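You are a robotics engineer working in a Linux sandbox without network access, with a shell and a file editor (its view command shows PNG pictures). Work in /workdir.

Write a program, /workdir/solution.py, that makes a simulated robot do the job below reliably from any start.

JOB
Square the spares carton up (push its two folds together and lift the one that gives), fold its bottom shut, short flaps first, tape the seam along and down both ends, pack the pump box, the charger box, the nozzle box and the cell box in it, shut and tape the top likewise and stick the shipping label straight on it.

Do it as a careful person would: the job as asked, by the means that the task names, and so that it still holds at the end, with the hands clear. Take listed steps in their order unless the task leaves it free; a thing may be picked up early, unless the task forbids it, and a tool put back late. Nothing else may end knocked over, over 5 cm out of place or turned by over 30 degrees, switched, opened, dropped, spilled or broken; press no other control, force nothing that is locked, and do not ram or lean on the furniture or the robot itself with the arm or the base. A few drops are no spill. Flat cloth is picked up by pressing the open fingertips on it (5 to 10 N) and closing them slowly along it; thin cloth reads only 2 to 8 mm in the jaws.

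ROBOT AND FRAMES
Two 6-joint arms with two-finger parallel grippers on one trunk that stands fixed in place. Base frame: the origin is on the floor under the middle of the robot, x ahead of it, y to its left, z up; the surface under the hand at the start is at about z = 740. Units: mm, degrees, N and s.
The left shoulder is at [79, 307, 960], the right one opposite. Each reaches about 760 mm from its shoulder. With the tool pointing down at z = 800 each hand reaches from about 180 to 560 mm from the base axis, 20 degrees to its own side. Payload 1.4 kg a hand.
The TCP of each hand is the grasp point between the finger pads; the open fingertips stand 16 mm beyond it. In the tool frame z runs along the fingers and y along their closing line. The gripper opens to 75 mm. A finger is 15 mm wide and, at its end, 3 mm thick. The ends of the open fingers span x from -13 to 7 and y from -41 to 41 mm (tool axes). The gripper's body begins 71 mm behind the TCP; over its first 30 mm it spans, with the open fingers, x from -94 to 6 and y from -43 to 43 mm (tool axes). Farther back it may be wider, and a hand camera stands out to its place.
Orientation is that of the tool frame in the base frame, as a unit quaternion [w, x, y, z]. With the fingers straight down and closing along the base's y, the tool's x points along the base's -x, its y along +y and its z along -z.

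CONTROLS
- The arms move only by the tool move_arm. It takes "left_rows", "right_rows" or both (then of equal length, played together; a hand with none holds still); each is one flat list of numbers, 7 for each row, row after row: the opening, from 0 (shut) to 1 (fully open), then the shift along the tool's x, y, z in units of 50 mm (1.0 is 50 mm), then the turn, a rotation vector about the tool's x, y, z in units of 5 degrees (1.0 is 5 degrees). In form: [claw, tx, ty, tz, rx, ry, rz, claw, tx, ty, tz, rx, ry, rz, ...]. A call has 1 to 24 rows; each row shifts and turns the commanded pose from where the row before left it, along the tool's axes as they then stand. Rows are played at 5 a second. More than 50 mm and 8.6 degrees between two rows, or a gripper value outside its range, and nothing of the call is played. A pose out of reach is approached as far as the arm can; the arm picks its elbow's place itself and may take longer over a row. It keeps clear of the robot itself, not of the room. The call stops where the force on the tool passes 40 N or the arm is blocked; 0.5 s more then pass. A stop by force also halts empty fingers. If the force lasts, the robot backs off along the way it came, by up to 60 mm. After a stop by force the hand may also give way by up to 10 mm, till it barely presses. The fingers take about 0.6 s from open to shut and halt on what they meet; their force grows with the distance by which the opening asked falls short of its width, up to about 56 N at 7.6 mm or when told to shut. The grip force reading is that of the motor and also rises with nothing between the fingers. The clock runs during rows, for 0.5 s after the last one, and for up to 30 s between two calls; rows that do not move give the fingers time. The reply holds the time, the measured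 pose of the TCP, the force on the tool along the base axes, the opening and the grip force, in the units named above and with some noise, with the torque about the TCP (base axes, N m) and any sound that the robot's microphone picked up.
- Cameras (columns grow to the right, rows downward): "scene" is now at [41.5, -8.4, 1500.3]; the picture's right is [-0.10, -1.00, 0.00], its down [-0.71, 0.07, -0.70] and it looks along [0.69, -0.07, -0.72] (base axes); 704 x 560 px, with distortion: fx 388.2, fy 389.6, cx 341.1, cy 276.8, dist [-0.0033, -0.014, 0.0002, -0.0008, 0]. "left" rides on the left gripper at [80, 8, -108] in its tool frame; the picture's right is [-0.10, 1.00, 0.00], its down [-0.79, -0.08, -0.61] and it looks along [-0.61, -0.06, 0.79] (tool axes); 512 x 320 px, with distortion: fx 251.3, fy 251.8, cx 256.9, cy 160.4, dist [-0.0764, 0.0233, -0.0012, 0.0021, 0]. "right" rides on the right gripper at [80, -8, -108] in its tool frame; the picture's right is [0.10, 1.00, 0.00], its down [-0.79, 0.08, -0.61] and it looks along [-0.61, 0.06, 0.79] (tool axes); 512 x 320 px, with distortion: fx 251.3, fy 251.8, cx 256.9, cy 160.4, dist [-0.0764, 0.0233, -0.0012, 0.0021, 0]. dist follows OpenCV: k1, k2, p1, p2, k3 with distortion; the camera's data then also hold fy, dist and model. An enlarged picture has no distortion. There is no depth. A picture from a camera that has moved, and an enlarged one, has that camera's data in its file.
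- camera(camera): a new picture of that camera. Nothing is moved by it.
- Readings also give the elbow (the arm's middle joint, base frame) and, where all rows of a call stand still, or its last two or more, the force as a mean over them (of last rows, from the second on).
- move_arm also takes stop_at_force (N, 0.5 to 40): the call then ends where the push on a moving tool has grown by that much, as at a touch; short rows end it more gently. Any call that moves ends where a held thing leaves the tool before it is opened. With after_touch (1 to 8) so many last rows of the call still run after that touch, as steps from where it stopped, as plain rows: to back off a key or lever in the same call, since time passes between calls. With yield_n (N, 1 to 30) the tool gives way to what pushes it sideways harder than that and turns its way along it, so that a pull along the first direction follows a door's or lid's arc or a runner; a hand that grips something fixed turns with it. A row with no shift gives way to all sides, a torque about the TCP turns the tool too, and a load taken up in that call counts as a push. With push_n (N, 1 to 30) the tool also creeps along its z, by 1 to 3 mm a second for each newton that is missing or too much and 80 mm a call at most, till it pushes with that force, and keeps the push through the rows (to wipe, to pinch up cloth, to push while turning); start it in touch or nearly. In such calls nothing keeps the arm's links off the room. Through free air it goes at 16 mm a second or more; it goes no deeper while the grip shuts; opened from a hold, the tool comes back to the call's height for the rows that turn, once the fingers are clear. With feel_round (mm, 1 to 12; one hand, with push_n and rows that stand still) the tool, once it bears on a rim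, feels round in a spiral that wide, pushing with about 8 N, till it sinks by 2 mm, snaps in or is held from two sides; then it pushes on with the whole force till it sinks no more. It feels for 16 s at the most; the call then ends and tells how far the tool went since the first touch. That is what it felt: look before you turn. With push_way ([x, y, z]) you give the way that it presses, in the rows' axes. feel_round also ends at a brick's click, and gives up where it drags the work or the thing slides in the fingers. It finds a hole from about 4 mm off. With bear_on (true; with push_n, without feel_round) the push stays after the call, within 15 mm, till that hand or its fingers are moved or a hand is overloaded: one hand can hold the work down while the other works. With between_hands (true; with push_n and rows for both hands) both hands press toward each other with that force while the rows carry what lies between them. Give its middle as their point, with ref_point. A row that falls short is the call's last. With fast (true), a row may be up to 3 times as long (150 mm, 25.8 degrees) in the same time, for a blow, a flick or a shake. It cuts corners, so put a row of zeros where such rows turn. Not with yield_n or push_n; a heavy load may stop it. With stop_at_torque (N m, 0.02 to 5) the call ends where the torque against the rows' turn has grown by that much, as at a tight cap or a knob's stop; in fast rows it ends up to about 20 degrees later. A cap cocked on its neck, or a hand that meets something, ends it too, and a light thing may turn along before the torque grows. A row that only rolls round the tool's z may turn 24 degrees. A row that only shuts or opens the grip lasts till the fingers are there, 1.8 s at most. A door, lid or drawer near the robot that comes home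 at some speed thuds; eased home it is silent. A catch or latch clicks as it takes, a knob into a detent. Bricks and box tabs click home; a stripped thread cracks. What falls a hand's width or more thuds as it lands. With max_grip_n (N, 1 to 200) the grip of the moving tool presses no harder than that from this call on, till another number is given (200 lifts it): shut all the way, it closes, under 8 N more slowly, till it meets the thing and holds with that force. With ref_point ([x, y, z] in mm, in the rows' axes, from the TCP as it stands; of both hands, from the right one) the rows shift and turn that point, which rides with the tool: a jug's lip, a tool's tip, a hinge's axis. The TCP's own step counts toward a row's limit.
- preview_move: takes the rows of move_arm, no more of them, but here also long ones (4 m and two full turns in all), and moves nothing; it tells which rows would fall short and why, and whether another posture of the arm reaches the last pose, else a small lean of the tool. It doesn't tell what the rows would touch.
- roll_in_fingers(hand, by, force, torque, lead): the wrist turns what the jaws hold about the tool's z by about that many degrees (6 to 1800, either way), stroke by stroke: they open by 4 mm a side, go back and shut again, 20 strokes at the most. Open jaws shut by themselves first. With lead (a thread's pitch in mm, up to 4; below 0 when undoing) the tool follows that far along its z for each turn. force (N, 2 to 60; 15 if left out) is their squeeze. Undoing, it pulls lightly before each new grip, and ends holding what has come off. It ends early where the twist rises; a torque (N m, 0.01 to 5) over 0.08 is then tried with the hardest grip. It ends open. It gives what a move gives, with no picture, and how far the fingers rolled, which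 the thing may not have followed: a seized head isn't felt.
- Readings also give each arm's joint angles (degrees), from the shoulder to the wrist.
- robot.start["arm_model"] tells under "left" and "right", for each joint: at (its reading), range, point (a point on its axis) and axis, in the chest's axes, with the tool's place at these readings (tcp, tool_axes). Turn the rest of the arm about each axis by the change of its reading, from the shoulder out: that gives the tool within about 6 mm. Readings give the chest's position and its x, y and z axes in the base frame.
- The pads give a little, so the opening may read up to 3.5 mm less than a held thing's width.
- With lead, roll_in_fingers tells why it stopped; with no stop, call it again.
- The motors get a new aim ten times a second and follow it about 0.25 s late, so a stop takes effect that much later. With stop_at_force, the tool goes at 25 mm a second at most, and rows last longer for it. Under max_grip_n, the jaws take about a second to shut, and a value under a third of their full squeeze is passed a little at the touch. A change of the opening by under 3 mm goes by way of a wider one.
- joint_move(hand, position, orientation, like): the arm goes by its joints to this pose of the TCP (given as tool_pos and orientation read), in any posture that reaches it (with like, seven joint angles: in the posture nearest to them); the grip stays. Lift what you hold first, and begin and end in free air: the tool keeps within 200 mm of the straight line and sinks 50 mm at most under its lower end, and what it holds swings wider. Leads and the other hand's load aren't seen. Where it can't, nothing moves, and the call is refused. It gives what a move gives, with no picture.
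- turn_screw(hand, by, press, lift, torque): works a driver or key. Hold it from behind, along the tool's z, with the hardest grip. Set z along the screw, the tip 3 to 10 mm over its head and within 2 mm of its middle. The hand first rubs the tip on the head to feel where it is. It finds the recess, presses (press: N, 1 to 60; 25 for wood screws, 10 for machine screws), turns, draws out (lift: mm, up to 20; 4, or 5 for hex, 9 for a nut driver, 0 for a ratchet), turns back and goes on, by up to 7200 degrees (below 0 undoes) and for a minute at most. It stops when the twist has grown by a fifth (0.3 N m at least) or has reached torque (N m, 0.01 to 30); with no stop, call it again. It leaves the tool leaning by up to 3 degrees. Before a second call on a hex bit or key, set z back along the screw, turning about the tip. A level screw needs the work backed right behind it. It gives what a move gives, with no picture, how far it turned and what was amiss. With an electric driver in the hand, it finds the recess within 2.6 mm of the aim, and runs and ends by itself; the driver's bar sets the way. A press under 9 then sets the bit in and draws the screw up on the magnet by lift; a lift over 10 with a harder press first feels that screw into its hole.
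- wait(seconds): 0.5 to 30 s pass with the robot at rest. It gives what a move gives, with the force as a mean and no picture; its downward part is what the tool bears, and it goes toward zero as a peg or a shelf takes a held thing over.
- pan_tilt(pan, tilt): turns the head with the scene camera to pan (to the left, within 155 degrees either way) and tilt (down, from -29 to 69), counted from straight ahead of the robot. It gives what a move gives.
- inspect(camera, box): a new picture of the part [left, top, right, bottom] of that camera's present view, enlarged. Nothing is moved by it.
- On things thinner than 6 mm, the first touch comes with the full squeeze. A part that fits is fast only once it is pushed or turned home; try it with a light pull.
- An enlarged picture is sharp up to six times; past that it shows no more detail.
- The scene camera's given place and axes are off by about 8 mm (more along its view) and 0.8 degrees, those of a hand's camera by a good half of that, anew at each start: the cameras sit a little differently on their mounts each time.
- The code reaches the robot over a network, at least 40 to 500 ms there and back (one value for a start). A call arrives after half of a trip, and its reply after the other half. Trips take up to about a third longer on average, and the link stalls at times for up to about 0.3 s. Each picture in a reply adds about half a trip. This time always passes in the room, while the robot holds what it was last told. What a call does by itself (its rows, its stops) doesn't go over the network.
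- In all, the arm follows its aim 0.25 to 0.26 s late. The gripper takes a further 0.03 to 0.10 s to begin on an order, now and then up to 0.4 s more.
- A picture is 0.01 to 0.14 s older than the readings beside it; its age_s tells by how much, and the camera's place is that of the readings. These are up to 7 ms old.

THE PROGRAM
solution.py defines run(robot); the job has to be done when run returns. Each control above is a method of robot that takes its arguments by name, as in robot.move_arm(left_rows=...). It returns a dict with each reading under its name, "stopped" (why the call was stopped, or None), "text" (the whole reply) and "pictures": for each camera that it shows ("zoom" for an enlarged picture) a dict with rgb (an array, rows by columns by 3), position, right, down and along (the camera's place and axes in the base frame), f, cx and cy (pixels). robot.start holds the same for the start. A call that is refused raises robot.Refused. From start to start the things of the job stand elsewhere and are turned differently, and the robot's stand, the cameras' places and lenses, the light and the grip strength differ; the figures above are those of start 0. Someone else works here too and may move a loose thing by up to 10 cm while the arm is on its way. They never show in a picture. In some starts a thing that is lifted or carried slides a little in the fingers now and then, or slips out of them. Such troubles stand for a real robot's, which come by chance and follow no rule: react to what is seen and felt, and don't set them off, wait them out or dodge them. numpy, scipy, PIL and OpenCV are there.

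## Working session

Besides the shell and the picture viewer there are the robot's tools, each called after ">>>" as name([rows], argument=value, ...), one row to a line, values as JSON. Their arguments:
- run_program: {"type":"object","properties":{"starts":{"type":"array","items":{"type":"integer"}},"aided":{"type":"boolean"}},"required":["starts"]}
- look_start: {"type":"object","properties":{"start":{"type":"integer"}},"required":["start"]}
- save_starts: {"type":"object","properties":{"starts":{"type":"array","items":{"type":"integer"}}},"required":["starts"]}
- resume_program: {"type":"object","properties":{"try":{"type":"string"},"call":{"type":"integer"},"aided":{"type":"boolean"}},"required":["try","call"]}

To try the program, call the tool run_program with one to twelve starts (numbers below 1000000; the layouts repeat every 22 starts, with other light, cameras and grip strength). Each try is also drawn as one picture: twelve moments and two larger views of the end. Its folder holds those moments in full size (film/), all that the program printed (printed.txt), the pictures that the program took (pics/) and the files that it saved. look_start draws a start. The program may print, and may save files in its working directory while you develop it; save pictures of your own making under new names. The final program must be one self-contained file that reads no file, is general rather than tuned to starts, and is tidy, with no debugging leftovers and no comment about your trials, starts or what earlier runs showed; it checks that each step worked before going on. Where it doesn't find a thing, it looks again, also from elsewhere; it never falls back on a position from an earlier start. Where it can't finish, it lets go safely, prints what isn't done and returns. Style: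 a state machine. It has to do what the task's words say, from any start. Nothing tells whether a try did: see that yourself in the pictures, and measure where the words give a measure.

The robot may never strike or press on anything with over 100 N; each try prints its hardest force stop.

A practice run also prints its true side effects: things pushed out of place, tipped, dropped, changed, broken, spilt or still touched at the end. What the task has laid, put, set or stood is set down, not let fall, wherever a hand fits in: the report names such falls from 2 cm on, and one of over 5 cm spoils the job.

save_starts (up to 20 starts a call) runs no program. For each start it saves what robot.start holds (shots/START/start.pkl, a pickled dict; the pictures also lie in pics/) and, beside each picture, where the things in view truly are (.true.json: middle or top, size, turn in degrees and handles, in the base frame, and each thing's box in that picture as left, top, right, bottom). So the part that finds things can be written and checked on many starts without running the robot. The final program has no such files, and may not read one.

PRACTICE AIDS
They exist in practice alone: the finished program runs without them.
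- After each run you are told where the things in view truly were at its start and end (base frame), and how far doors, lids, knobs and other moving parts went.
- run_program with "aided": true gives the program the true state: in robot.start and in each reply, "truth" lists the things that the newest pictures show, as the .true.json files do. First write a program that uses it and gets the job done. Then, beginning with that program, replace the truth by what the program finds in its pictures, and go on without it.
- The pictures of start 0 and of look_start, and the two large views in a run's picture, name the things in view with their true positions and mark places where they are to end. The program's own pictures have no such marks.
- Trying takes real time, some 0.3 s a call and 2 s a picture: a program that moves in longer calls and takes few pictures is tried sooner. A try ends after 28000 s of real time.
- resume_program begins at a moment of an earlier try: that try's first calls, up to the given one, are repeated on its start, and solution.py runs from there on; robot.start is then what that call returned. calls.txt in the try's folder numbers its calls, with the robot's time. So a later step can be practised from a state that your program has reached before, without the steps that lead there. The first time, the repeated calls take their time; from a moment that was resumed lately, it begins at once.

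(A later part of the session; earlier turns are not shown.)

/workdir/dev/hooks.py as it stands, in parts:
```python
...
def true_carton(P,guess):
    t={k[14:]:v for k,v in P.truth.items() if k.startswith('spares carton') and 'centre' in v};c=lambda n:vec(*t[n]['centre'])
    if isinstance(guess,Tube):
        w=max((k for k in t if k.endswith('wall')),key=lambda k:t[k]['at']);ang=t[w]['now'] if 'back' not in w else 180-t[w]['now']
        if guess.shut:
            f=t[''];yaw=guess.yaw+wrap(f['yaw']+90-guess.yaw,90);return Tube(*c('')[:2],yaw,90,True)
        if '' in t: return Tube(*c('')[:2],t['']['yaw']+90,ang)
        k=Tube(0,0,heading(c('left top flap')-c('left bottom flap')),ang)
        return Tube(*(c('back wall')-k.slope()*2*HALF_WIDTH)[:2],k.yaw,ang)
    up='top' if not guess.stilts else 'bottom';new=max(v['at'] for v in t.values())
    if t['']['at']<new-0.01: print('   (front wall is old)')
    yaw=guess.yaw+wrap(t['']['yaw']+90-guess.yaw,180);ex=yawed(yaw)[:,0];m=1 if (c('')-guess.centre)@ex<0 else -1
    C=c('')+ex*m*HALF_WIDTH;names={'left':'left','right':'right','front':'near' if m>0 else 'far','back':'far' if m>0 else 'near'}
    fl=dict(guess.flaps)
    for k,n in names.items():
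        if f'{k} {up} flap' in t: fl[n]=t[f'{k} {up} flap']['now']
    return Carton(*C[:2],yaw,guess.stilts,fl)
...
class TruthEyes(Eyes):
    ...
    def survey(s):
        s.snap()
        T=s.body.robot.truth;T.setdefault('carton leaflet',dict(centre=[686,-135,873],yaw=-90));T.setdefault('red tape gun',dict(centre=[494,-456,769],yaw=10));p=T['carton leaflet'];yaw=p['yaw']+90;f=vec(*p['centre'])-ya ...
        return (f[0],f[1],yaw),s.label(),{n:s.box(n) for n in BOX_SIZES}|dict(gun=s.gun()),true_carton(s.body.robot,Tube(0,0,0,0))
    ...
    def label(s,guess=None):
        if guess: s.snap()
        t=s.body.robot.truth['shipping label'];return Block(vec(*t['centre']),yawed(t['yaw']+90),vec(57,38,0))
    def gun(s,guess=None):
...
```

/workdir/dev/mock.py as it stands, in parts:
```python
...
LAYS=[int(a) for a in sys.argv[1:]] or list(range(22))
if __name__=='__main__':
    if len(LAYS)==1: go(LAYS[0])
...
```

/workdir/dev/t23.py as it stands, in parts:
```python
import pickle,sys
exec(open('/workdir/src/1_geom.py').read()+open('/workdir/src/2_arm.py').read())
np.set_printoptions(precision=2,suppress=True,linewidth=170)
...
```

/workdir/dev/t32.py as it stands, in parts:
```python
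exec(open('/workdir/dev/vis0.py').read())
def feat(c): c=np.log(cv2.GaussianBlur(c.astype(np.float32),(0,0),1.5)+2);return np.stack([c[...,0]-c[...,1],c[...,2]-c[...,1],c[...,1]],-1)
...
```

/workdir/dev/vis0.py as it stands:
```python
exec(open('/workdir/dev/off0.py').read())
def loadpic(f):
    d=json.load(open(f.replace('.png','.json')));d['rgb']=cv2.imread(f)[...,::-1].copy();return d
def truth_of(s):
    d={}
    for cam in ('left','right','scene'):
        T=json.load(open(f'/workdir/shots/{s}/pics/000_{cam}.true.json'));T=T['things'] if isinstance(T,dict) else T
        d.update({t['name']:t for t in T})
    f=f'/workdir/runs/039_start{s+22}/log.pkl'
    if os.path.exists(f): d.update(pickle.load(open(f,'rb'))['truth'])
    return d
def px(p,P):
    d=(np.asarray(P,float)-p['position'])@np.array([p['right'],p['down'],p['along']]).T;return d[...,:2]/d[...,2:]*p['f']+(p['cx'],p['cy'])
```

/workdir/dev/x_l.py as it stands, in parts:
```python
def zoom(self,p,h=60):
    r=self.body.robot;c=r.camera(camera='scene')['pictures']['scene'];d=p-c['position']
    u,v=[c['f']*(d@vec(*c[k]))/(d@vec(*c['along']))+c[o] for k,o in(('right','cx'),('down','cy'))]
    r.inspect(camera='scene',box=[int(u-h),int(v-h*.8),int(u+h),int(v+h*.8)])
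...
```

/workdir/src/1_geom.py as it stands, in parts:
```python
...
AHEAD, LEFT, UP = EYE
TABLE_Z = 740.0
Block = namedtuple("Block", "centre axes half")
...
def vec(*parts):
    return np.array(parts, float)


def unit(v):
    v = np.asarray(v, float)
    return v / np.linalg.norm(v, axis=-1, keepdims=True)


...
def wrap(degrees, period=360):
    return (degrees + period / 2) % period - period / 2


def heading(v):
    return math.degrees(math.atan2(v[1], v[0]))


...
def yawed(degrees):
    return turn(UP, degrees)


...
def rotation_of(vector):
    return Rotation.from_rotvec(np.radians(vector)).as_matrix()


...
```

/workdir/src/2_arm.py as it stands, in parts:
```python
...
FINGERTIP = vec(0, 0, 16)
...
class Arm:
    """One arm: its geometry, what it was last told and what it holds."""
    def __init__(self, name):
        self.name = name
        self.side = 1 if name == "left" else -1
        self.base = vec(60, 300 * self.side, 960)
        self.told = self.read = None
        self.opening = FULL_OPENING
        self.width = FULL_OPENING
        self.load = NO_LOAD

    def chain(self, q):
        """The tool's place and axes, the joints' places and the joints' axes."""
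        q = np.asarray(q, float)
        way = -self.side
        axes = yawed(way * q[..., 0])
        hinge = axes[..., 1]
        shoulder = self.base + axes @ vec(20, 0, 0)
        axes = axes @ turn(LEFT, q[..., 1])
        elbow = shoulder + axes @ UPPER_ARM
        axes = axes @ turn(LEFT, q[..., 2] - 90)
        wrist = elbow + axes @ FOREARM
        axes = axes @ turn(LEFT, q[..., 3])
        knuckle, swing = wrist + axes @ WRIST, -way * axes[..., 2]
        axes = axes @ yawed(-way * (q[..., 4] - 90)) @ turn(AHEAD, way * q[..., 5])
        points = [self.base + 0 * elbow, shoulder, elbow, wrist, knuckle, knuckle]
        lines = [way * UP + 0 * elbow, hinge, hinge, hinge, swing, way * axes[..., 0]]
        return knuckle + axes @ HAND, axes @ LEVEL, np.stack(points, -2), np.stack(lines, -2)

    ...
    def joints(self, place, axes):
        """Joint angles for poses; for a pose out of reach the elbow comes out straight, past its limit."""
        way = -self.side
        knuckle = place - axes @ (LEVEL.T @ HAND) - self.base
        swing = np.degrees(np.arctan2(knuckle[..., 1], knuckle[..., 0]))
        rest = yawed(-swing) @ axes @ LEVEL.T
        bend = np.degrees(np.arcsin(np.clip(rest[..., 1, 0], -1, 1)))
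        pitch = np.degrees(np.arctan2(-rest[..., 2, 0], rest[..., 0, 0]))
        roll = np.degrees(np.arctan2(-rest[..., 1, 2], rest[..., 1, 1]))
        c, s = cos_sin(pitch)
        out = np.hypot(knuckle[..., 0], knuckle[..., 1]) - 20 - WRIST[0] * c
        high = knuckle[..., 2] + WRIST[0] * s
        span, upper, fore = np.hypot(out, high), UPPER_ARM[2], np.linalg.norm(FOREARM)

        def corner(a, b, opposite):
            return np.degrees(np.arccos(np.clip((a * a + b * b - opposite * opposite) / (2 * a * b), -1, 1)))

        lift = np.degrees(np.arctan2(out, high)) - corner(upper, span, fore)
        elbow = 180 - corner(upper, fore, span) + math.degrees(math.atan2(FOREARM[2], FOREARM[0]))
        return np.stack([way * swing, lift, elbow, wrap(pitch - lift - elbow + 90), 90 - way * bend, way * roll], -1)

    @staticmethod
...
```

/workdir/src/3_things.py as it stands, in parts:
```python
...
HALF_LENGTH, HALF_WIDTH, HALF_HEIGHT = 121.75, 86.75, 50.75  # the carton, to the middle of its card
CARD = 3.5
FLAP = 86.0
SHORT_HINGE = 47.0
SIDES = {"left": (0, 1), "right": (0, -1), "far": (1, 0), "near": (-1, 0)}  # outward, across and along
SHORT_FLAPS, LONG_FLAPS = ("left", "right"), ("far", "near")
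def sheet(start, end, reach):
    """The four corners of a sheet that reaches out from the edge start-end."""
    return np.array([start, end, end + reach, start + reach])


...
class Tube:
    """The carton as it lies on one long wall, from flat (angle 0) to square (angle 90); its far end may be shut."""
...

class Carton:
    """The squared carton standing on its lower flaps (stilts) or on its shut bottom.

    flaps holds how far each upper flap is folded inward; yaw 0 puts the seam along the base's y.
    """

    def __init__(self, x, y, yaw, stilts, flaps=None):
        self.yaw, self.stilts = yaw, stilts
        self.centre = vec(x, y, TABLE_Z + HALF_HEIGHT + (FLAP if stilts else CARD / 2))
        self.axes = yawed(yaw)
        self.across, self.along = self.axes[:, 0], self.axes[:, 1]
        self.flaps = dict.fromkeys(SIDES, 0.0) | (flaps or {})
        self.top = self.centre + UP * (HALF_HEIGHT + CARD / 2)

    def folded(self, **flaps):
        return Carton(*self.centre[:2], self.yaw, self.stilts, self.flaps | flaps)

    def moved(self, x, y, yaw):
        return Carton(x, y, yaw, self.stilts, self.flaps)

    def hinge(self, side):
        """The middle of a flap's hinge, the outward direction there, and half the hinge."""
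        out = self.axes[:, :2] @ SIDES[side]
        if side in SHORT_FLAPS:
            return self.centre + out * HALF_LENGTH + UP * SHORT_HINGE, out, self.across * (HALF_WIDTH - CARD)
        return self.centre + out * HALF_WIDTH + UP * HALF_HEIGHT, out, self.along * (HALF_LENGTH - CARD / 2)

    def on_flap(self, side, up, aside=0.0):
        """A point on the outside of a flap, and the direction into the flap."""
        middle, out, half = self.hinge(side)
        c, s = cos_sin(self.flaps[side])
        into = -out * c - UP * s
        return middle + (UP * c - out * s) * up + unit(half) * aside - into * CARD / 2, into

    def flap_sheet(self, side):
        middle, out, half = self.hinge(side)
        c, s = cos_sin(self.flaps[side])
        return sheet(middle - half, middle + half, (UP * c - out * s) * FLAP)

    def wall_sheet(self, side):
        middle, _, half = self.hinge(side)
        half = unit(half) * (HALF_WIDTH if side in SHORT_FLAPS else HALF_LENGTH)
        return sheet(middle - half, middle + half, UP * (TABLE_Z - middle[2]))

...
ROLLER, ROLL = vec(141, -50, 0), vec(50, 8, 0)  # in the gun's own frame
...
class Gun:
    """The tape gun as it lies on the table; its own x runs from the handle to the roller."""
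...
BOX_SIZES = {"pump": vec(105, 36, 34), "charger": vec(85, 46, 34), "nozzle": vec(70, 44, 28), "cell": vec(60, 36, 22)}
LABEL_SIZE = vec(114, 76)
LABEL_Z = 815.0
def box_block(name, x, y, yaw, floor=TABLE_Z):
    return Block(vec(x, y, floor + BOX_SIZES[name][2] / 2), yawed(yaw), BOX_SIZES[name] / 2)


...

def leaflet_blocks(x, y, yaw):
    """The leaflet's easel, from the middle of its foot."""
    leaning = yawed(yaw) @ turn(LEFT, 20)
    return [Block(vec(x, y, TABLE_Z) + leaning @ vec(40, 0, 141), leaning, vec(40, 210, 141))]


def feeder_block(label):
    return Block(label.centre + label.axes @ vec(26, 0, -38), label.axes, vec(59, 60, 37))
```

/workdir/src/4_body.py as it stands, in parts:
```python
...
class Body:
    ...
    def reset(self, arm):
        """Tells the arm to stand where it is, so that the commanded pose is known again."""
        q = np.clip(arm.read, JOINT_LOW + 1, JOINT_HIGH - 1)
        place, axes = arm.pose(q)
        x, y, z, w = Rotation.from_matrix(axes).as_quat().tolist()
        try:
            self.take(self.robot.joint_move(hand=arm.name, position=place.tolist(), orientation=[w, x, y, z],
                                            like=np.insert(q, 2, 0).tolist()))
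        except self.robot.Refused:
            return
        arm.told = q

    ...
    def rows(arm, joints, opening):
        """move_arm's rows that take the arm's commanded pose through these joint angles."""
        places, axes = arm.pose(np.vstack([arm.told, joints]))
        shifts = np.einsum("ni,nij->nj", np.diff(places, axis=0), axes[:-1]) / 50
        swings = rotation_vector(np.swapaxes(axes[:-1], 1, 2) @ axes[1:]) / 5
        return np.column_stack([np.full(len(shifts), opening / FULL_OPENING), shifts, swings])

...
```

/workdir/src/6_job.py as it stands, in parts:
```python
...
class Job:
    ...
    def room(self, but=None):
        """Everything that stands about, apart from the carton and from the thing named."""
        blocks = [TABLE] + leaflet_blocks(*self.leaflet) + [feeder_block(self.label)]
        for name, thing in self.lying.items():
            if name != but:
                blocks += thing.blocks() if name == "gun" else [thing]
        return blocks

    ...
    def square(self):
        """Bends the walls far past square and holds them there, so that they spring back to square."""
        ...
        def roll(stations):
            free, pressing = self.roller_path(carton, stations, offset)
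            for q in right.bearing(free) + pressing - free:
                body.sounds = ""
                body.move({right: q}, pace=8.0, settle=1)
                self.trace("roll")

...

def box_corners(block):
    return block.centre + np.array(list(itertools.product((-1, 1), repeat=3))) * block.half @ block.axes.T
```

View /tmp/m.png

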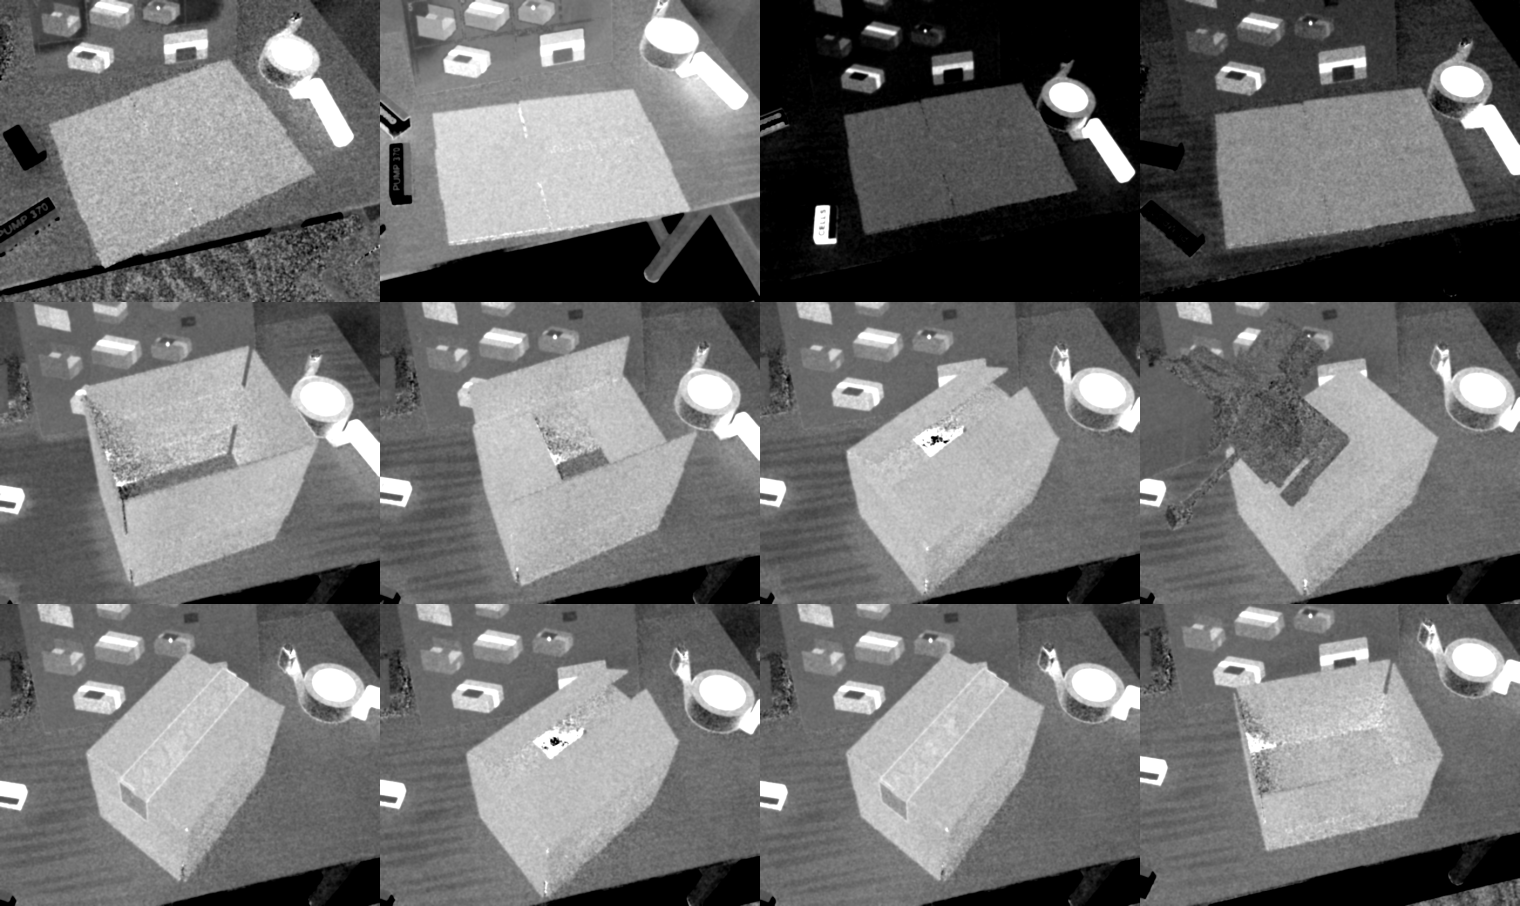

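```bash
cd /workdir; python3 - <<'EOF'
p='/workdir/src/3_things.py';s=open(p).read()
a=s.index('class Carton:');b=s.index('    def on_flap(')
s=s[:a]+'''class Carton:
    """The squared carton standing on its lower flaps (stilts) or on its shut bottom.

    flaps holds how far each upper flap is folded inward; yaw 0 puts the seam along the base's y, and skew
    is how far the end walls are out of square.
    """

    def __init__(self, x, y, yaw, stilts, flaps=None, skew=0.0):
        self.yaw, self.stilts, self.skew = yaw, stilts, skew
        self.centre = vec(x, y, TABLE_Z + HALF_HEIGHT + (FLAP if stilts else CARD / 2))
        self.axes = yawed(yaw)
        self.across, self.along = yawed(yaw + skew)[:, 0], self.axes[:, 1]
        self.flaps = dict.fromkeys(SIDES, 0.0) | (flaps or {})
        self.top = self.centre + UP * (HALF_HEIGHT + CARD / 2)

    def folded(self, **flaps):
        return Carton(*self.centre[:2], self.yaw, self.stilts, self.flaps | flaps, self.skew)

    def moved(self, x, y, yaw):
        return Carton(x, y, yaw, self.stilts, self.flaps, self.skew)

    def hinge(self, side):
        """The middle of a flap's hinge, the outward direction there, and half the hinge."""
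        across, along = SIDES[side]
        middle = self.centre + self.across * across * HALF_WIDTH + self.along * along * HALF_LENGTH
        if side in SHORT_FLAPS:
            out = vec(-self.across[1], self.across[0], 0) * along
            return middle + UP * SHORT_HINGE, out, self.across * (HALF_WIDTH - CARD)
        return middle + UP * HALF_HEIGHT, self.axes[:, 0] * across, self.along * (HALF_LENGTH - CARD / 2)

'''+s[b:]
s=s.replace('''        half = unit(half) * (HALF_WIDTH if side in SHORT_FLAPS else HALF_LENGTH)
''','''        half = self.across * HALF_WIDTH if side in SHORT_FLAPS else self.along * HALF_LENGTH
''').replace('middle, _, half = self.hinge(side)','middle = self.hinge(side)[0]')
s=s.replace('''def leaflet_blocks(''','''def box_corners(block):
    return block.centre + np.array(list(itertools.product((-1, 1), repeat=3))) * block.half @ block.axes.T


def leaflet_blocks(''')
open(p,'w').write(s)
p='/workdir/src/6_job.py';s=open(p).read()
s=s[:s.index('def box_corners')].rstrip()+'\n'
open(p,'w').write(s)
p='/workdir/src/2_arm.py';s=open(p).read()
s=s.replace('''        self.base = vec(60, 300 * self.side, 960)
''','''        self.base = vec(60, 300 * self.side, 960)
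        self.offsets = np.zeros(6)  # how far each joint truly stands from its reading
''').replace('''        q = np.asarray(q, float)
        way = -self.side
        axes = yawed''','''        q = q + self.offsets
        way = -self.side
        axes = yawed''').replace('''        return np.stack([way * swing, lift, elbow, wrap(pitch - lift - elbow + 90), 90 - way * bend, way * roll], -1)
''','''        q = np.stack([way * swing, lift, elbow, wrap(pitch - lift - elbow + 90), 90 - way * bend, way * roll], -1)
        return q - self.offsets
''')
open(p,'w').write(s)
p='/workdir/src/4_body.py';s=open(p).read()
s=s.replace('''        place, axes = arm.pose(q)
        x, y, z, w''','''        place, axes = Arm(arm.name).pose(q)
        x, y, z, w''').replace("places, axes = arm.pose(np.vstack([arm.told, joints]))","places, axes = Arm(arm.name).pose(np.vstack([arm.told, joints]))")
open(p,'w').write(s)
EOF
cat > src/5_eyes.py <<'EOF'
# ---------------------------------------------------------------------------------------------- seeing

HEAD = (-12.0, 50.0)  # pan and tilt
WOOD = vec(0.15, -0.32)  # colours are the logarithms of red and of blue over green
COLOURS = {"pump": (-0.5, 0.47), "charger": (0.4, -1.15), "nozzle": (-0.7, -0.5), "cell": (0.25, 0.65),
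           "gun": (0.95, -0.2), "tape": (0.42, -0.95)}
CIRCLE = yawed(np.arange(0, 360, 15)) @ AHEAD
WHOLE_TABLE = np.array(list(itertools.product((170, 900), (-800, 400), (TABLE_Z, TABLE_Z + 80))))
FINGER_CONE = np.array([(x, side * y, z) for z, y, xs in ((16, 2.5, (-6, 6)), (-14, 13, (-35, 7)))
                        for x in xs for side in (1, -1)])


def soft(value, middle, width):
    """From -1 well under middle to 1 well over it."""
    return np.clip((value - middle) / width, -1, 1)


def climb(score, start, steps, rounds=2):
    """The numbers near start that score best, and their score."""
    best, steps = np.array(start, float), np.array(steps, float)
    for _ in range(rounds):
        simplex = np.vstack([0 * steps, np.eye(len(steps))]) - 1 / (len(steps) + 1)
        found = minimize(lambda x: -score(*(best + x * steps)), simplex[0], method="Nelder-Mead",
                         options={"initial_simplex": simplex, "xatol": 0.03, "fatol": np.inf, "maxfev": 300})
        best, steps = best + found.x * steps, -steps / 2
    return best, -found.fun


def best_of(score, starts, steps, keep=3):
    """Climbs from the few most promising of many starts."""
    starts = sorted(starts, key=lambda start: -score(*start))[:keep]
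    return max((climb(score, start, steps) for start in starts), key=lambda found: found[1])


class View:
    """An enlarged picture of the head camera, as maps that are 1 for a kind of surface and -1 for others."""

    def __init__(self, picture, mount, tone):
        self.given = np.array(picture["position"]), np.array([picture[way] for way in ("right", "down", "along")]).T
        self.place, self.axes = self.camera(mount)
        self.focal, self.centre = picture["f"], vec(picture["cx"], picture["cy"])
        red, green, blue = np.log(cv2.GaussianBlur(picture["rgb"].astype(np.float32), (0, 0), 1.2) + 2).transpose(2, 0, 1)
        self.tone = tone or self.table_tone(red - green, blue - green, green)
        self.red, self.blue, self.light = red - green - self.tone[0], blue - green - self.tone[1], green - self.tone[2]
        self.warmth = self.red + 0.45 * self.blue  # card is warmer than the table, in light and in shade
        self.clear = np.ones(green.shape, np.float32)  # 0 where an arm may be in the way

    @staticmethod
    def table_tone(red, blue, light):
        """The picture's cast and brightness, from the table, which is the cooler of its two browns."""
        brown = (red > 0.02) & (red < 0.35) & (blue > -0.5) & (blue < -0.2)
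        warmth = (red + 0.45 * blue)[brown]
        wood = np.abs(warmth - np.percentile(warmth, 35)) < 0.025
        red, blue, light = (float(np.median(part[brown][wood])) for part in (red, blue, light))
        return red - float(WOOD[0]), blue - float(WOOD[1]), light

    def camera(self, mount):
        place, axes = self.given
        return place + axes @ mount[:3], axes @ rotation_of(mount[3:])

    def pixels(self, points, mount=None):
        place, axes = (self.place, self.axes) if mount is None else self.camera(mount)
        local = (points - place) @ axes
        return local[..., :2] / local[..., 2:] * self.focal + self.centre

    def on_plane(self, pixels, height):
        rays = np.insert((pixels - self.centre) / self.focal, 2, 1, -1) @ self.axes.T
        return self.place + rays * (height - self.place[2]) / rays[..., 2:]

    def scale(self, points):
        """Pixels to the mm."""
        return self.focal / ((points - self.place) @ self.axes[:, 2])

    def hide(self, balls):
        balls = balls[self.scale(balls[:, :3]) > 0]
        for pixel, radius in zip(self.pixels(balls[:, :3]), self.scale(balls[:, :3]) * (balls[:, 3] * 1.2 + 14)):
            cv2.circle(self.clear, np.clip(pixel, -9999, 9999).astype(int).tolist(), int(min(radius, 2000)), 0, -1)

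    def coloured(self, name):
        colour = vec(*COLOURS[name])
        x, y = (colour / (colour @ colour)).tolist()
        share = self.red * x + self.blue * y
        return np.minimum(soft(share, 0.62, 0.12), soft(0.33 * share, np.abs(self.red * y - self.blue * x), 0.08))

    def brown(self):
        return np.minimum(soft(-self.blue, 0.18, 0.05), soft(self.red, 0.04, 0.05))

    def grey(self):
        return soft(0.2, np.hypot(self.red, self.blue), 0.07)

    def white(self):
        return np.minimum(self.grey(), soft(self.light, -0.25, 0.2))

    def dark(self):
        return np.minimum(soft(0.25, np.hypot(self.red, self.blue), 0.07), soft(-self.light, 0.3, 0.2))

    def card(self):
        """Card or tape; the gun's roll, the boxes and black shade count neither way."""
        card = np.minimum(self.brown(), soft(self.warmth, 0.035, 0.02))
        return card * (np.hypot(self.red, self.blue) < 0.6) * (self.light > -2.2)

    def outline(self, solids):
        """The pixels that some convex solids, each given by its corners, cover."""
        mask = np.zeros(self.light.shape, np.uint8)
        for corners in solids:
            hull = cv2.convexHull((self.pixels(corners).clip(-9999, 9999) * 16).astype(np.int32))
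            cv2.fillConvexPoly(mask, hull, 1, shift=4)
        return mask

    def cover(self, weights, solids):
        mask = self.outline(solids)
        return cv2.mean(weights, mask)[0] * cv2.countNonZero(mask)

    def share(self, weights, solids):
        """The mean of a map over what is seen of some solids."""
        return self.cover(weights * self.clear, solids) / max(self.cover(self.clear, solids), 30)

    def blobs(self, weights, height, count=4):
        """Where the largest patches of a map lie, if they are at that height over the table's room."""
        mask = cv2.morphologyEx((weights > 0).astype(np.uint8), cv2.MORPH_OPEN, np.ones((3, 3)))
        _, _, stats, middles = cv2.connectedComponentsWithStats(mask)
        places = self.on_plane(middles[1 + np.argsort(-stats[1:, 4])], height)[:, :2]
        return places[((places > WHOLE_TABLE[0, :2]) & (places < WHOLE_TABLE[-1, :2])).all(1)][:count]

    def edge_score(self, blur):
        """A function that tells how well the visible edges of some sheets lie on edges of the picture."""
        maps = np.dstack([np.clip(self.warmth, -0.02, 0.09) / 0.04, self.light / 0.2, self.clear])
        maps = cv2.GaussianBlur(maps, (0, 0), blur)
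        along = np.linspace(0.06, 0.94, 12)[:, None]

        def score(sheets):
            sheets = np.array(sheets)
            points = (sheets[:, :, None] * (1 - along) + np.roll(sheets, -1, 1)[:, :, None] * along).reshape(-1, 12, 3)
            first, second = sheets[:, 1] - sheets[:, 0], sheets[:, 3] - sheets[:, 0]
            into_sheet = np.linalg.inv(np.stack([first, second, np.cross(first, second)], -1))
            start = np.einsum("sij,snj->sni", into_sheet, points.reshape(1, -1, 3) - sheets[:, :1])
            ray = np.einsum("sij,nj->sni", into_sheet, unit(self.place - points.reshape(-1, 3)))
            far = -start[..., 2:] / ray[..., 2:]
            inside = np.abs(start[..., :2] + ray[..., :2] * far - 0.5).max(-1) < 0.495
            seen = ~(inside & (far[..., 0] > 5)).any(0).reshape(-1, 12)
            pixels = self.pixels(points)
            run = pixels[:, -1] - pixels[:, 0]
            aside = (unit(run + 1e-6)[:, ::-1] * (1, -1) * blur * 1.5)[:, None]
            one, other = (cv2.remap(maps, (pixels + way * aside).astype(np.float32), None, cv2.INTER_LINEAR)
                          for way in (1, -1))
            step = np.hypot(*(one - other)[..., :2].transpose(2, 0, 1))
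            worth = (step / (step + 0.7) - 0.2) * seen * (one[..., 2] + other[..., 2] > 1.9)
            return worth.mean(1) @ np.linalg.norm(run, axis=1)
        return score

    # ---- finding things; each gives what it found and how sure it is, from -1 to 1

    def find_fingertip(self, place, axes):
        """The pixel of the shut fingers' tip."""
        tip, size = place + axes @ FINGERTIP, int(15 * self.scale(place))
        u, v = self.pixels(tip).astype(int)
        cone = self.outline([place + FINGER_CONE @ axes.T])[v - size:v + size + 1, u - size:u + size + 1]
        disc = cv2.circle(np.zeros(cone.shape, np.float32), (size, size), size, 1, -1)
        pattern = np.where(cone, disc / (disc * cone).sum(), -disc / (disc * (1 - cone)).sum()) / 2
        _, sure, _, corner = cv2.minMaxLoc(cv2.matchTemplate(self.dark(), pattern, cv2.TM_CCORR))
        return self.pixels(tip) + corner - vec(u, v) + size, sure

    def find_box(self, name, floor=TABLE_Z):
        colour = self.coloured(name)
        weights = np.maximum(np.maximum(colour, self.white()), -0.3 - 0.7 * (self.brown() > 0)).astype(np.float32)
        weights = (weights + 0.3 * (colour > 0).astype(np.float32)) * self.clear

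        def score(x, y, yaw):
            return self.cover(weights, [box_corners(box_block(name, x, y, yaw, floor))])

        starts = [(*(place + yawed(yaw)[:2, 1] * aside), yaw) for place in self.blobs(colour * self.clear, floor + 25)
                  for yaw in range(0, 180, 20) for aside in (-10, 0, 10)]
        if not starts:
            return None, -1
        box = box_block(name, *best_of(score, starts, (8, 8, 12))[0], floor)
        return box, self.share(weights, [box_corners(box)])

    def find_gun(self):
        red = self.coloured("gun") * self.clear

        def score(*pose):
            gun = Gun(*pose)
            return self.cover(red, gun_red_parts(gun.centre, gun.axes))

        starts = [(*(place - yawed(yaw)[:2] @ ROLL), yaw) for place in self.blobs(red, TABLE_Z + 58)
                  for yaw in range(0, 360, 8)]
        if not starts:
            return None, -1
        gun = Gun(*best_of(score, starts, (8, 8, 5))[0])
        return gun, self.share(red, gun_red_parts(gun.centre, gun.axes))

    def paper(self):
        """White, with the print on it filled in."""
        size = int(5 * self.scale(self.on_plane(vec(*self.light.shape[::-1]) / 2, LABEL_Z))) | 1
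        return cv2.morphologyEx(self.white(), cv2.MORPH_CLOSE, np.ones((size, size))) * self.clear

    def find_label(self):
        """The label as it lies on its dark feeder."""
        paper, dark = self.paper(), self.dark() * self.clear
        on_label = paper - dark

        def score(*pose):
            label = label_block(*pose)
            return self.cover(on_label, [box_corners(label)]) + self.cover(dark, [box_corners(feeder_block(label))]) / 2

        starts = [(x + ahead, y + aside, yaw) for x, y in self.blobs(dark, LABEL_Z - 20, 6)
                  for ahead in (-45, -15) for aside in (-20, 0, 20) for yaw in range(-40, 41, 20)]
        if not starts:
            return None, -1
        label = label_block(*best_of(score, starts, (10, 10, 10))[0])
        return label, self.share(paper, [box_corners(label)])

    def find_leaflet(self):
        """The middle of the leaflet's foot, where white paper meets the table, and its yaw."""
        paper, brown = self.paper(), self.brown() * self.clear

        def strip(x, y, yaw, reach):
            foot, half = vec(x, y, TABLE_Z), yawed(yaw) @ LEFT * 210
            return [sheet(foot - half, foot + half, yawed(yaw) @ reach)]

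        def score(*pose):
            return self.cover(paper, strip(*pose, vec(14, 0, 38))) + self.cover(brown, strip(*pose, -AHEAD * 20))

        pose, _ = best_of(score, itertools.product(range(450, 850, 15), range(-450, 0, 50), (0,)), (10, 25, 3))
        return tuple(pose), self.share(paper, strip(*pose, vec(14, 0, 38)))

    def find_sheets(self, build, starts, steps, scans=()):
        """Fits a thing of card, which build makes from some numbers, first by its outline and then by its edges.

        scans lists (index, values): those numbers are tried through their whole range as well.
        """
        card = self.card() * self.clear
        scale = self.scale(build(*starts[0]).sheets()[0][0])
        coarse, fine = self.edge_score(3.5 * scale), self.edge_score(1.6 * scale)

        def score(edges, *numbers):
            sheets = build(*numbers).sheets()
            return self.cover(card, sheets) / (scale * 14) + (edges(sheets) if edges else 0)

        def scanned(edges, numbers):
            for index, values in scans:
                tries = [np.concatenate([numbers[:index], [value], numbers[index + 1:]]) for value in values]
                numbers = max(tries, key=lambda numbers: score(edges, *numbers))
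            return numbers

        rest = starts[0][3:]
        pose = best_of(lambda *pose: score(None, *pose, *rest), [start[:3] for start in starts], (15, 15, 6), 1)[0]
        numbers = scanned(coarse, np.concatenate([pose, rest]))
        numbers = climb(lambda *numbers: score(coarse, *numbers), numbers, steps, 1)[0]
        numbers = climb(lambda *numbers: score(fine, *numbers), scanned(fine, numbers), np.array(steps) / 2)[0]
        thing = build(*numbers)
        return thing, self.share(card, thing.sheets())

    def find_tube(self, guess, wide=False):
        return self.find_sheets(lambda x, y, yaw, angle: Tube(x, y, yaw, max(angle, 0), guess.shut),
                                [(*pose, guess.angle) for pose in poses_near(*guess.foot[:2], guess.yaw, wide)],
                                (6, 6, 2, 5), [(3, range(0, 130, 4))])

    def find_carton(self, guess, wide=False):
        def build(x, y, yaw, skew, *flaps):
            return Carton(x, y, yaw, guess.stilts, dict(zip(SIDES, flaps)), np.clip(skew, -12, 12))

        starts = [(*pose, guess.skew, *guess.flaps.values()) for pose in poses_near(*guess.centre[:2], guess.yaw, wide)]
        return self.find_sheets(build, starts, (5, 5, 2, 2, 6, 6, 6, 6), [(k, range(-9, 100, 3)) for k in (7, 6, 4, 5)])


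def poses_near(x, y, yaw, wide):
    steps = range(-240, 241, 60) if wide else (-40, 0, 40)
    return [(x + dx, y + dy, yaw + turned) for dx in steps for dy in steps for turned in (-20, 0, 20)]


class Eyes:
    def __init__(self, body):
        self.body = body


EOF
cat >> src/3_things.py <<'EOF'
def label_block(x, y, yaw, height=LABEL_Z):
    return Block(vec(x, y, height), yawed(yaw), vec(*LABEL_SIZE / 2, 0))


def gun_red_parts(centre, axes):
    """The corners of the roll's hub and of the handle."""
    hub = ROLL + CIRCLE * 38 + UP * 27
    handle = np.vstack([vec(x, -17, 0) + CIRCLE[:, (2, 0, 1)] * (0, 12, 17) for x in (-153, -33)])
    return [centre + part @ axes.T for part in (hub, handle)]


EOF
cat > dev/t33.py <<'EOF'
exec(open('/workdir/dev/vis0.py').read())
import time
def ideal(p):
    K=np.array([[p['f'],0,p['cx']],[0,p.get('fy',p['f']),p['cy']],[0,0,1]]);K2=np.array([[600,0,(p['cx']-130)*600/p['f']],[0,600,(p['cy']-130)*600/p['f']],[0,0,1]])
    m=cv2.initUndistortRectifyMap(K,np.array(p.get('dist',[0]*5),float),None,K2,(704,560),cv2.CV_32FC1)
    return dict(p,rgb=cv2.remap(p['rgb'],*m,cv2.INTER_CUBIC),f=600,cx=K2[0,2],cy=K2[1,2])
def draw(im,v,solids,col=(255,255,0)):
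    for s in solids: cv2.polylines(im,[cv2.convexHull((v.pixels(s)*16).astype(np.int32))],True,col,1,cv2.LINE_AA,4)
if __name__=='__main__':
  out=[]
  for s in range(22,33):
    T=truth_of(s-22);p=ideal(loadpic(sorted(glob.glob(f'/workdir/runs/039_start{s}/pics/*scene.png'))[-1]));t0=time.time()
    v=View(p,np.zeros(6),None);im=p['rgb'].copy();o=['%d tone %.2f %.2f'%(s,*v.tone[:2])]
    def rep(n,c,yaw,sure,t,dy=0,per=180): o.append('%s %.2f'%(n,sure)+(' (%.0f %.0f %.0f)'%(*(c[:2]-vec(*T[t]['centre'][:2])),wrap(yaw-T[t]['yaw']-dy,per)) if t in T else ''))
    for n in BOX_SIZES:
        b,su=v.find_box(n);rep(n[:3],b.centre,heading(b.axes[:,0]),su,n+' box');draw(im,v,[box_corners(b)])
    g,su=v.find_gun();rep('gun',g.centre,g.yaw,su,'red tape gun',0,360);draw(im,v,gun_red_parts(g.centre,g.axes))
    l,su=v.find_label();rep('lab',l.centre,heading(l.axes[:,0]),su,'shipping label',90,360);draw(im,v,[box_corners(l),box_corners(feeder_block(l))])
    f,su=v.find_leaflet();rep('leaf',vec(*f)+(96,0,0),f[2],su,'carton leaflet',90);draw(im,v,[box_corners(leaflet_blocks(*f)[0])])
    c,su=v.find_tube(Tube(430,-60,0,0),True);rep('tube',c.foot,c.yaw,su,'spares carton',90);draw(im,v,c.sheets());o.append('ang %.1f %.1fs'%(c.angle,time.time()-t0))
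    print(' '.join(o));out.append(cv2.resize(im[60:460,30:630],None,fx=.85,fy=.85,interpolation=cv2.INTER_AREA))
  out.append(out[0]*0);cv2.imwrite('/tmp/m.png',np.vstack([np.hstack(out[i:i+3]) for i in(0,3,6,9)])[...,::-1])
EOF
export OMP_NUM_THREADS=1 OPENBLAS_NUM_THREADS=1; python3 dev/t33.py
```

```text
22 tone -0.01 0.02 pum 0.39 (-3 -5 0) cha 0.75 (-71 -667 -17) noz 0.43 (-4 -5 -1) cel 0.41 (-3 -4 -1) gun 0.81 (-22 -5 2) lab 1.00 (-8 -4 -0) leaf 0.57 (-6 -0 0) tube 0.94 (-2 -2 1) ang 0.0 2.5s
23 tone 0.01 0.02 pum 0.36 (2 3 -1) cha 0.70 (58 -613 27) noz 0.44 (4 3 -0) cel 0.51 (2 3 0) gun 0.70 (-12 1 1) lab 1.00 (2 -1 0) leaf 0.60 (-2 3 -0) tube 0.94 (1 3 -0) ang 0.0 2.0s
24 tone 0.01 -0.01 pum 0.29 (6 -6 -0) cha 0.72 (46 -546 19) noz 0.44 (5 -7 -0) cel 0.27 (8 -6 4) gun 0.63 (33 -38 61) lab 1.00 (5 -6 -1) leaf 0.60 (7 -6 0) tube 0.86 (7 -7 1) ang 0.0 2.0s
25 tone 0.03 -0.02 pum 0.36 (1 -11 0) cha 0.78 (-44 -623 43) noz 0.55 (2 -12 -1) cel 0.47 (2 -12 -2) gun 0.71 (-9 -19 -0) lab 1.00 (3 -14 -1) leaf 0.59 (5 -17 0) tube 0.92 (1 -16 1) ang 0.0 1.8s
26 tone 0.01 -0.01 pum 0.40 (1 18 -1) cha 0.45 (48 -605 -56) noz 0.55 (-3 18 -1) cel 0.46 (1 22 -2) gun 0.71 (-22 32 1) lab 1.00 (-4 17 1) leaf 0.56 (-8 25 -1) tube 0.67 (-4 26 -0) ang 0.0 2.0s
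27 tone -0.00 -0.00 pum 0.46 (4 1 -1) cha 0.76 (89 -572 4) noz 0.23 (4 -1 3) cel 0.33 (7 0 1) gun 0.69 (-6 0 2) lab 1.00 (3 -3 -1) leaf 0.63 (3 3 -0) tube 0.91 (6 2 0) ang 0.3 1.8s
28 tone -0.03 -0.01 pum 0.55 (-13 1 0) cha 0.77 (-60 -657 70) noz 0.52 (-13 2 -0) cel 0.59 (-14 1 3) gun 0.69 (-24 1 2) lab 1.00 (-16 1 1) leaf 0.61 (-14 1 -0) tube 0.94 (-11 -3 1) ang 0.0 2.0s
29 tone -0.01 0.00 pum 0.30 (10 6 0) cha 0.67 (58 -641 60) noz 0.58 (8 6 0) cel 0.45 (9 3 -1) gun 0.76 (-10 19 1) lab 0.99 (4 4 -0) leaf 0.55 (3 8 -0) tube 0.84 (9 14 0) ang 0.0 1.8s
30 tone -0.00 0.02 pum 0.46 (-12 7 -0) cha 0.80 (31 -578 -66) noz 0.67 (-7 7 2) cel 0.54 (-9 5 0) gun 0.84 lab 1.00 (-5 6 -1) leaf 0.58 (-6 1 0) tube 0.96 (-9 -0 1) ang 0.0 1.8s
31 tone 0.05 -0.04 pum 0.39 (-6 31 1) cha 0.65 (35 -540 3) noz 0.41 (-5 27 1) cel 0.42 (-8 30 2) gun 0.62 (-12 58 3) lab 1.00 (-14 35 2) leaf 0.58 (-7 41 1) tube 0.75 (-3 33 2) ang 0.0 2.1s
32 tone -0.08 0.03 pum 0.41 (8 -12 -1) cha 0.49 (-101 -607 -65) noz 0.34 (5 -10 -1) cel 0.46 (7 -7 -3) gun 0.62 (-13 7 1) lab 0.98 (-1 -16 1) leaf 0.57 (-3 -7 -1) tube 0.86 (5 -8 -0) ang 0.0 1.8s
```

View /tmp/m.png

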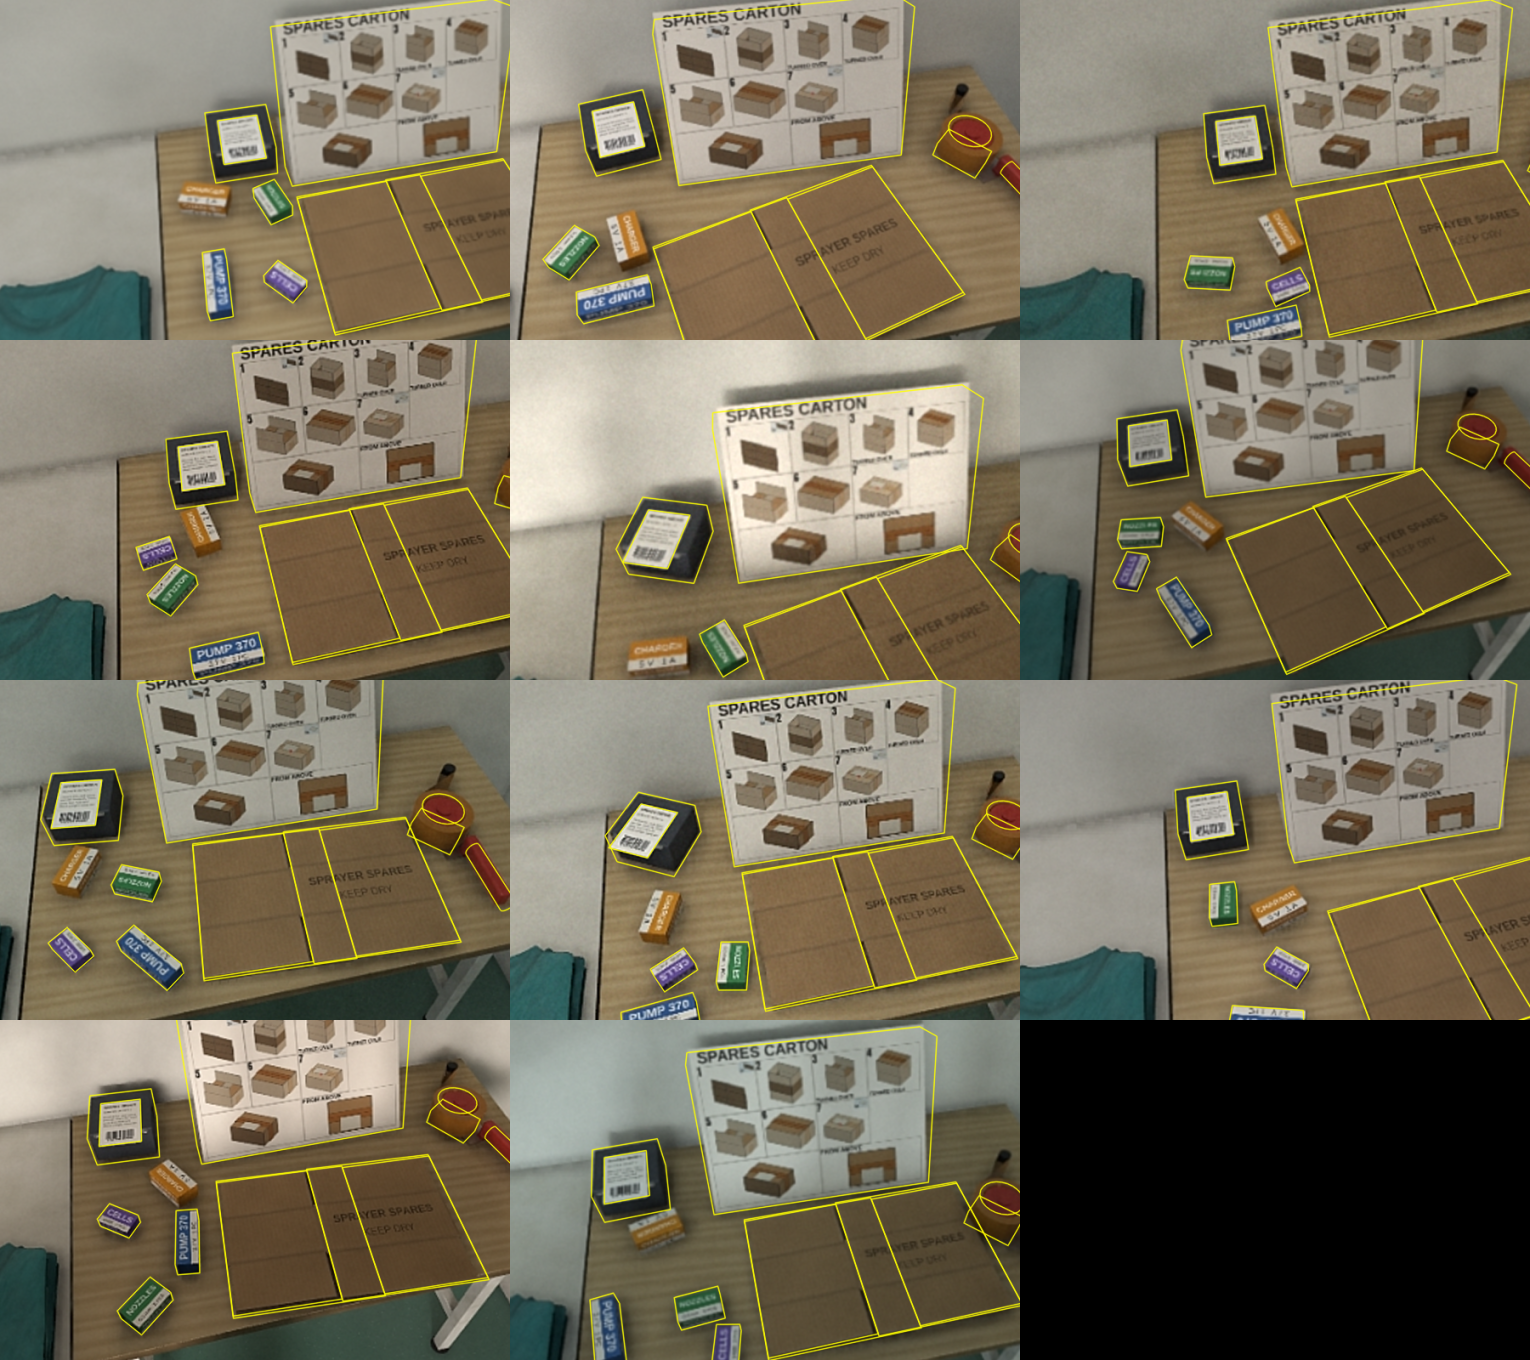

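```bash
cd /workdir; cat > dev/t34.py <<'EOF'
exec(open('/workdir/dev/t33.py').read().split("if __name__")[0])
out=[]
for s in (26,31,32):
    Z=sorted(glob.glob(f'/workdir/runs/039_start{s}/pics/*zoom.png'));tone=View(loadpic(Z[-3]),np.zeros(6),None).tone
    p=loadpic(Z[-2]);v=View(p,np.zeros(6),tone);col=np.max([v.coloured(n) for n in BOX_SIZES],0)
    m=np.dstack([col,v.white(),v.dark()]);q=loadpic(Z[-1]);w=View(q,np.zeros(6),tone);m2=np.dstack([w.coloured('gun'),w.white(),w.coloured('charger')])
    out.append(np.hstack([cv2.resize(x,(380,302),interpolation=cv2.INTER_AREA) for x in(p['rgb'],((m+1)*127).astype(np.uint8),q['rgb'],((m2+1)*127).astype(np.uint8))]))
cv2.imwrite('/tmp/m.png',np.vstack(out)[...,::-1])
EOF
python3 dev/t34.py
```

```text
(no output)
```

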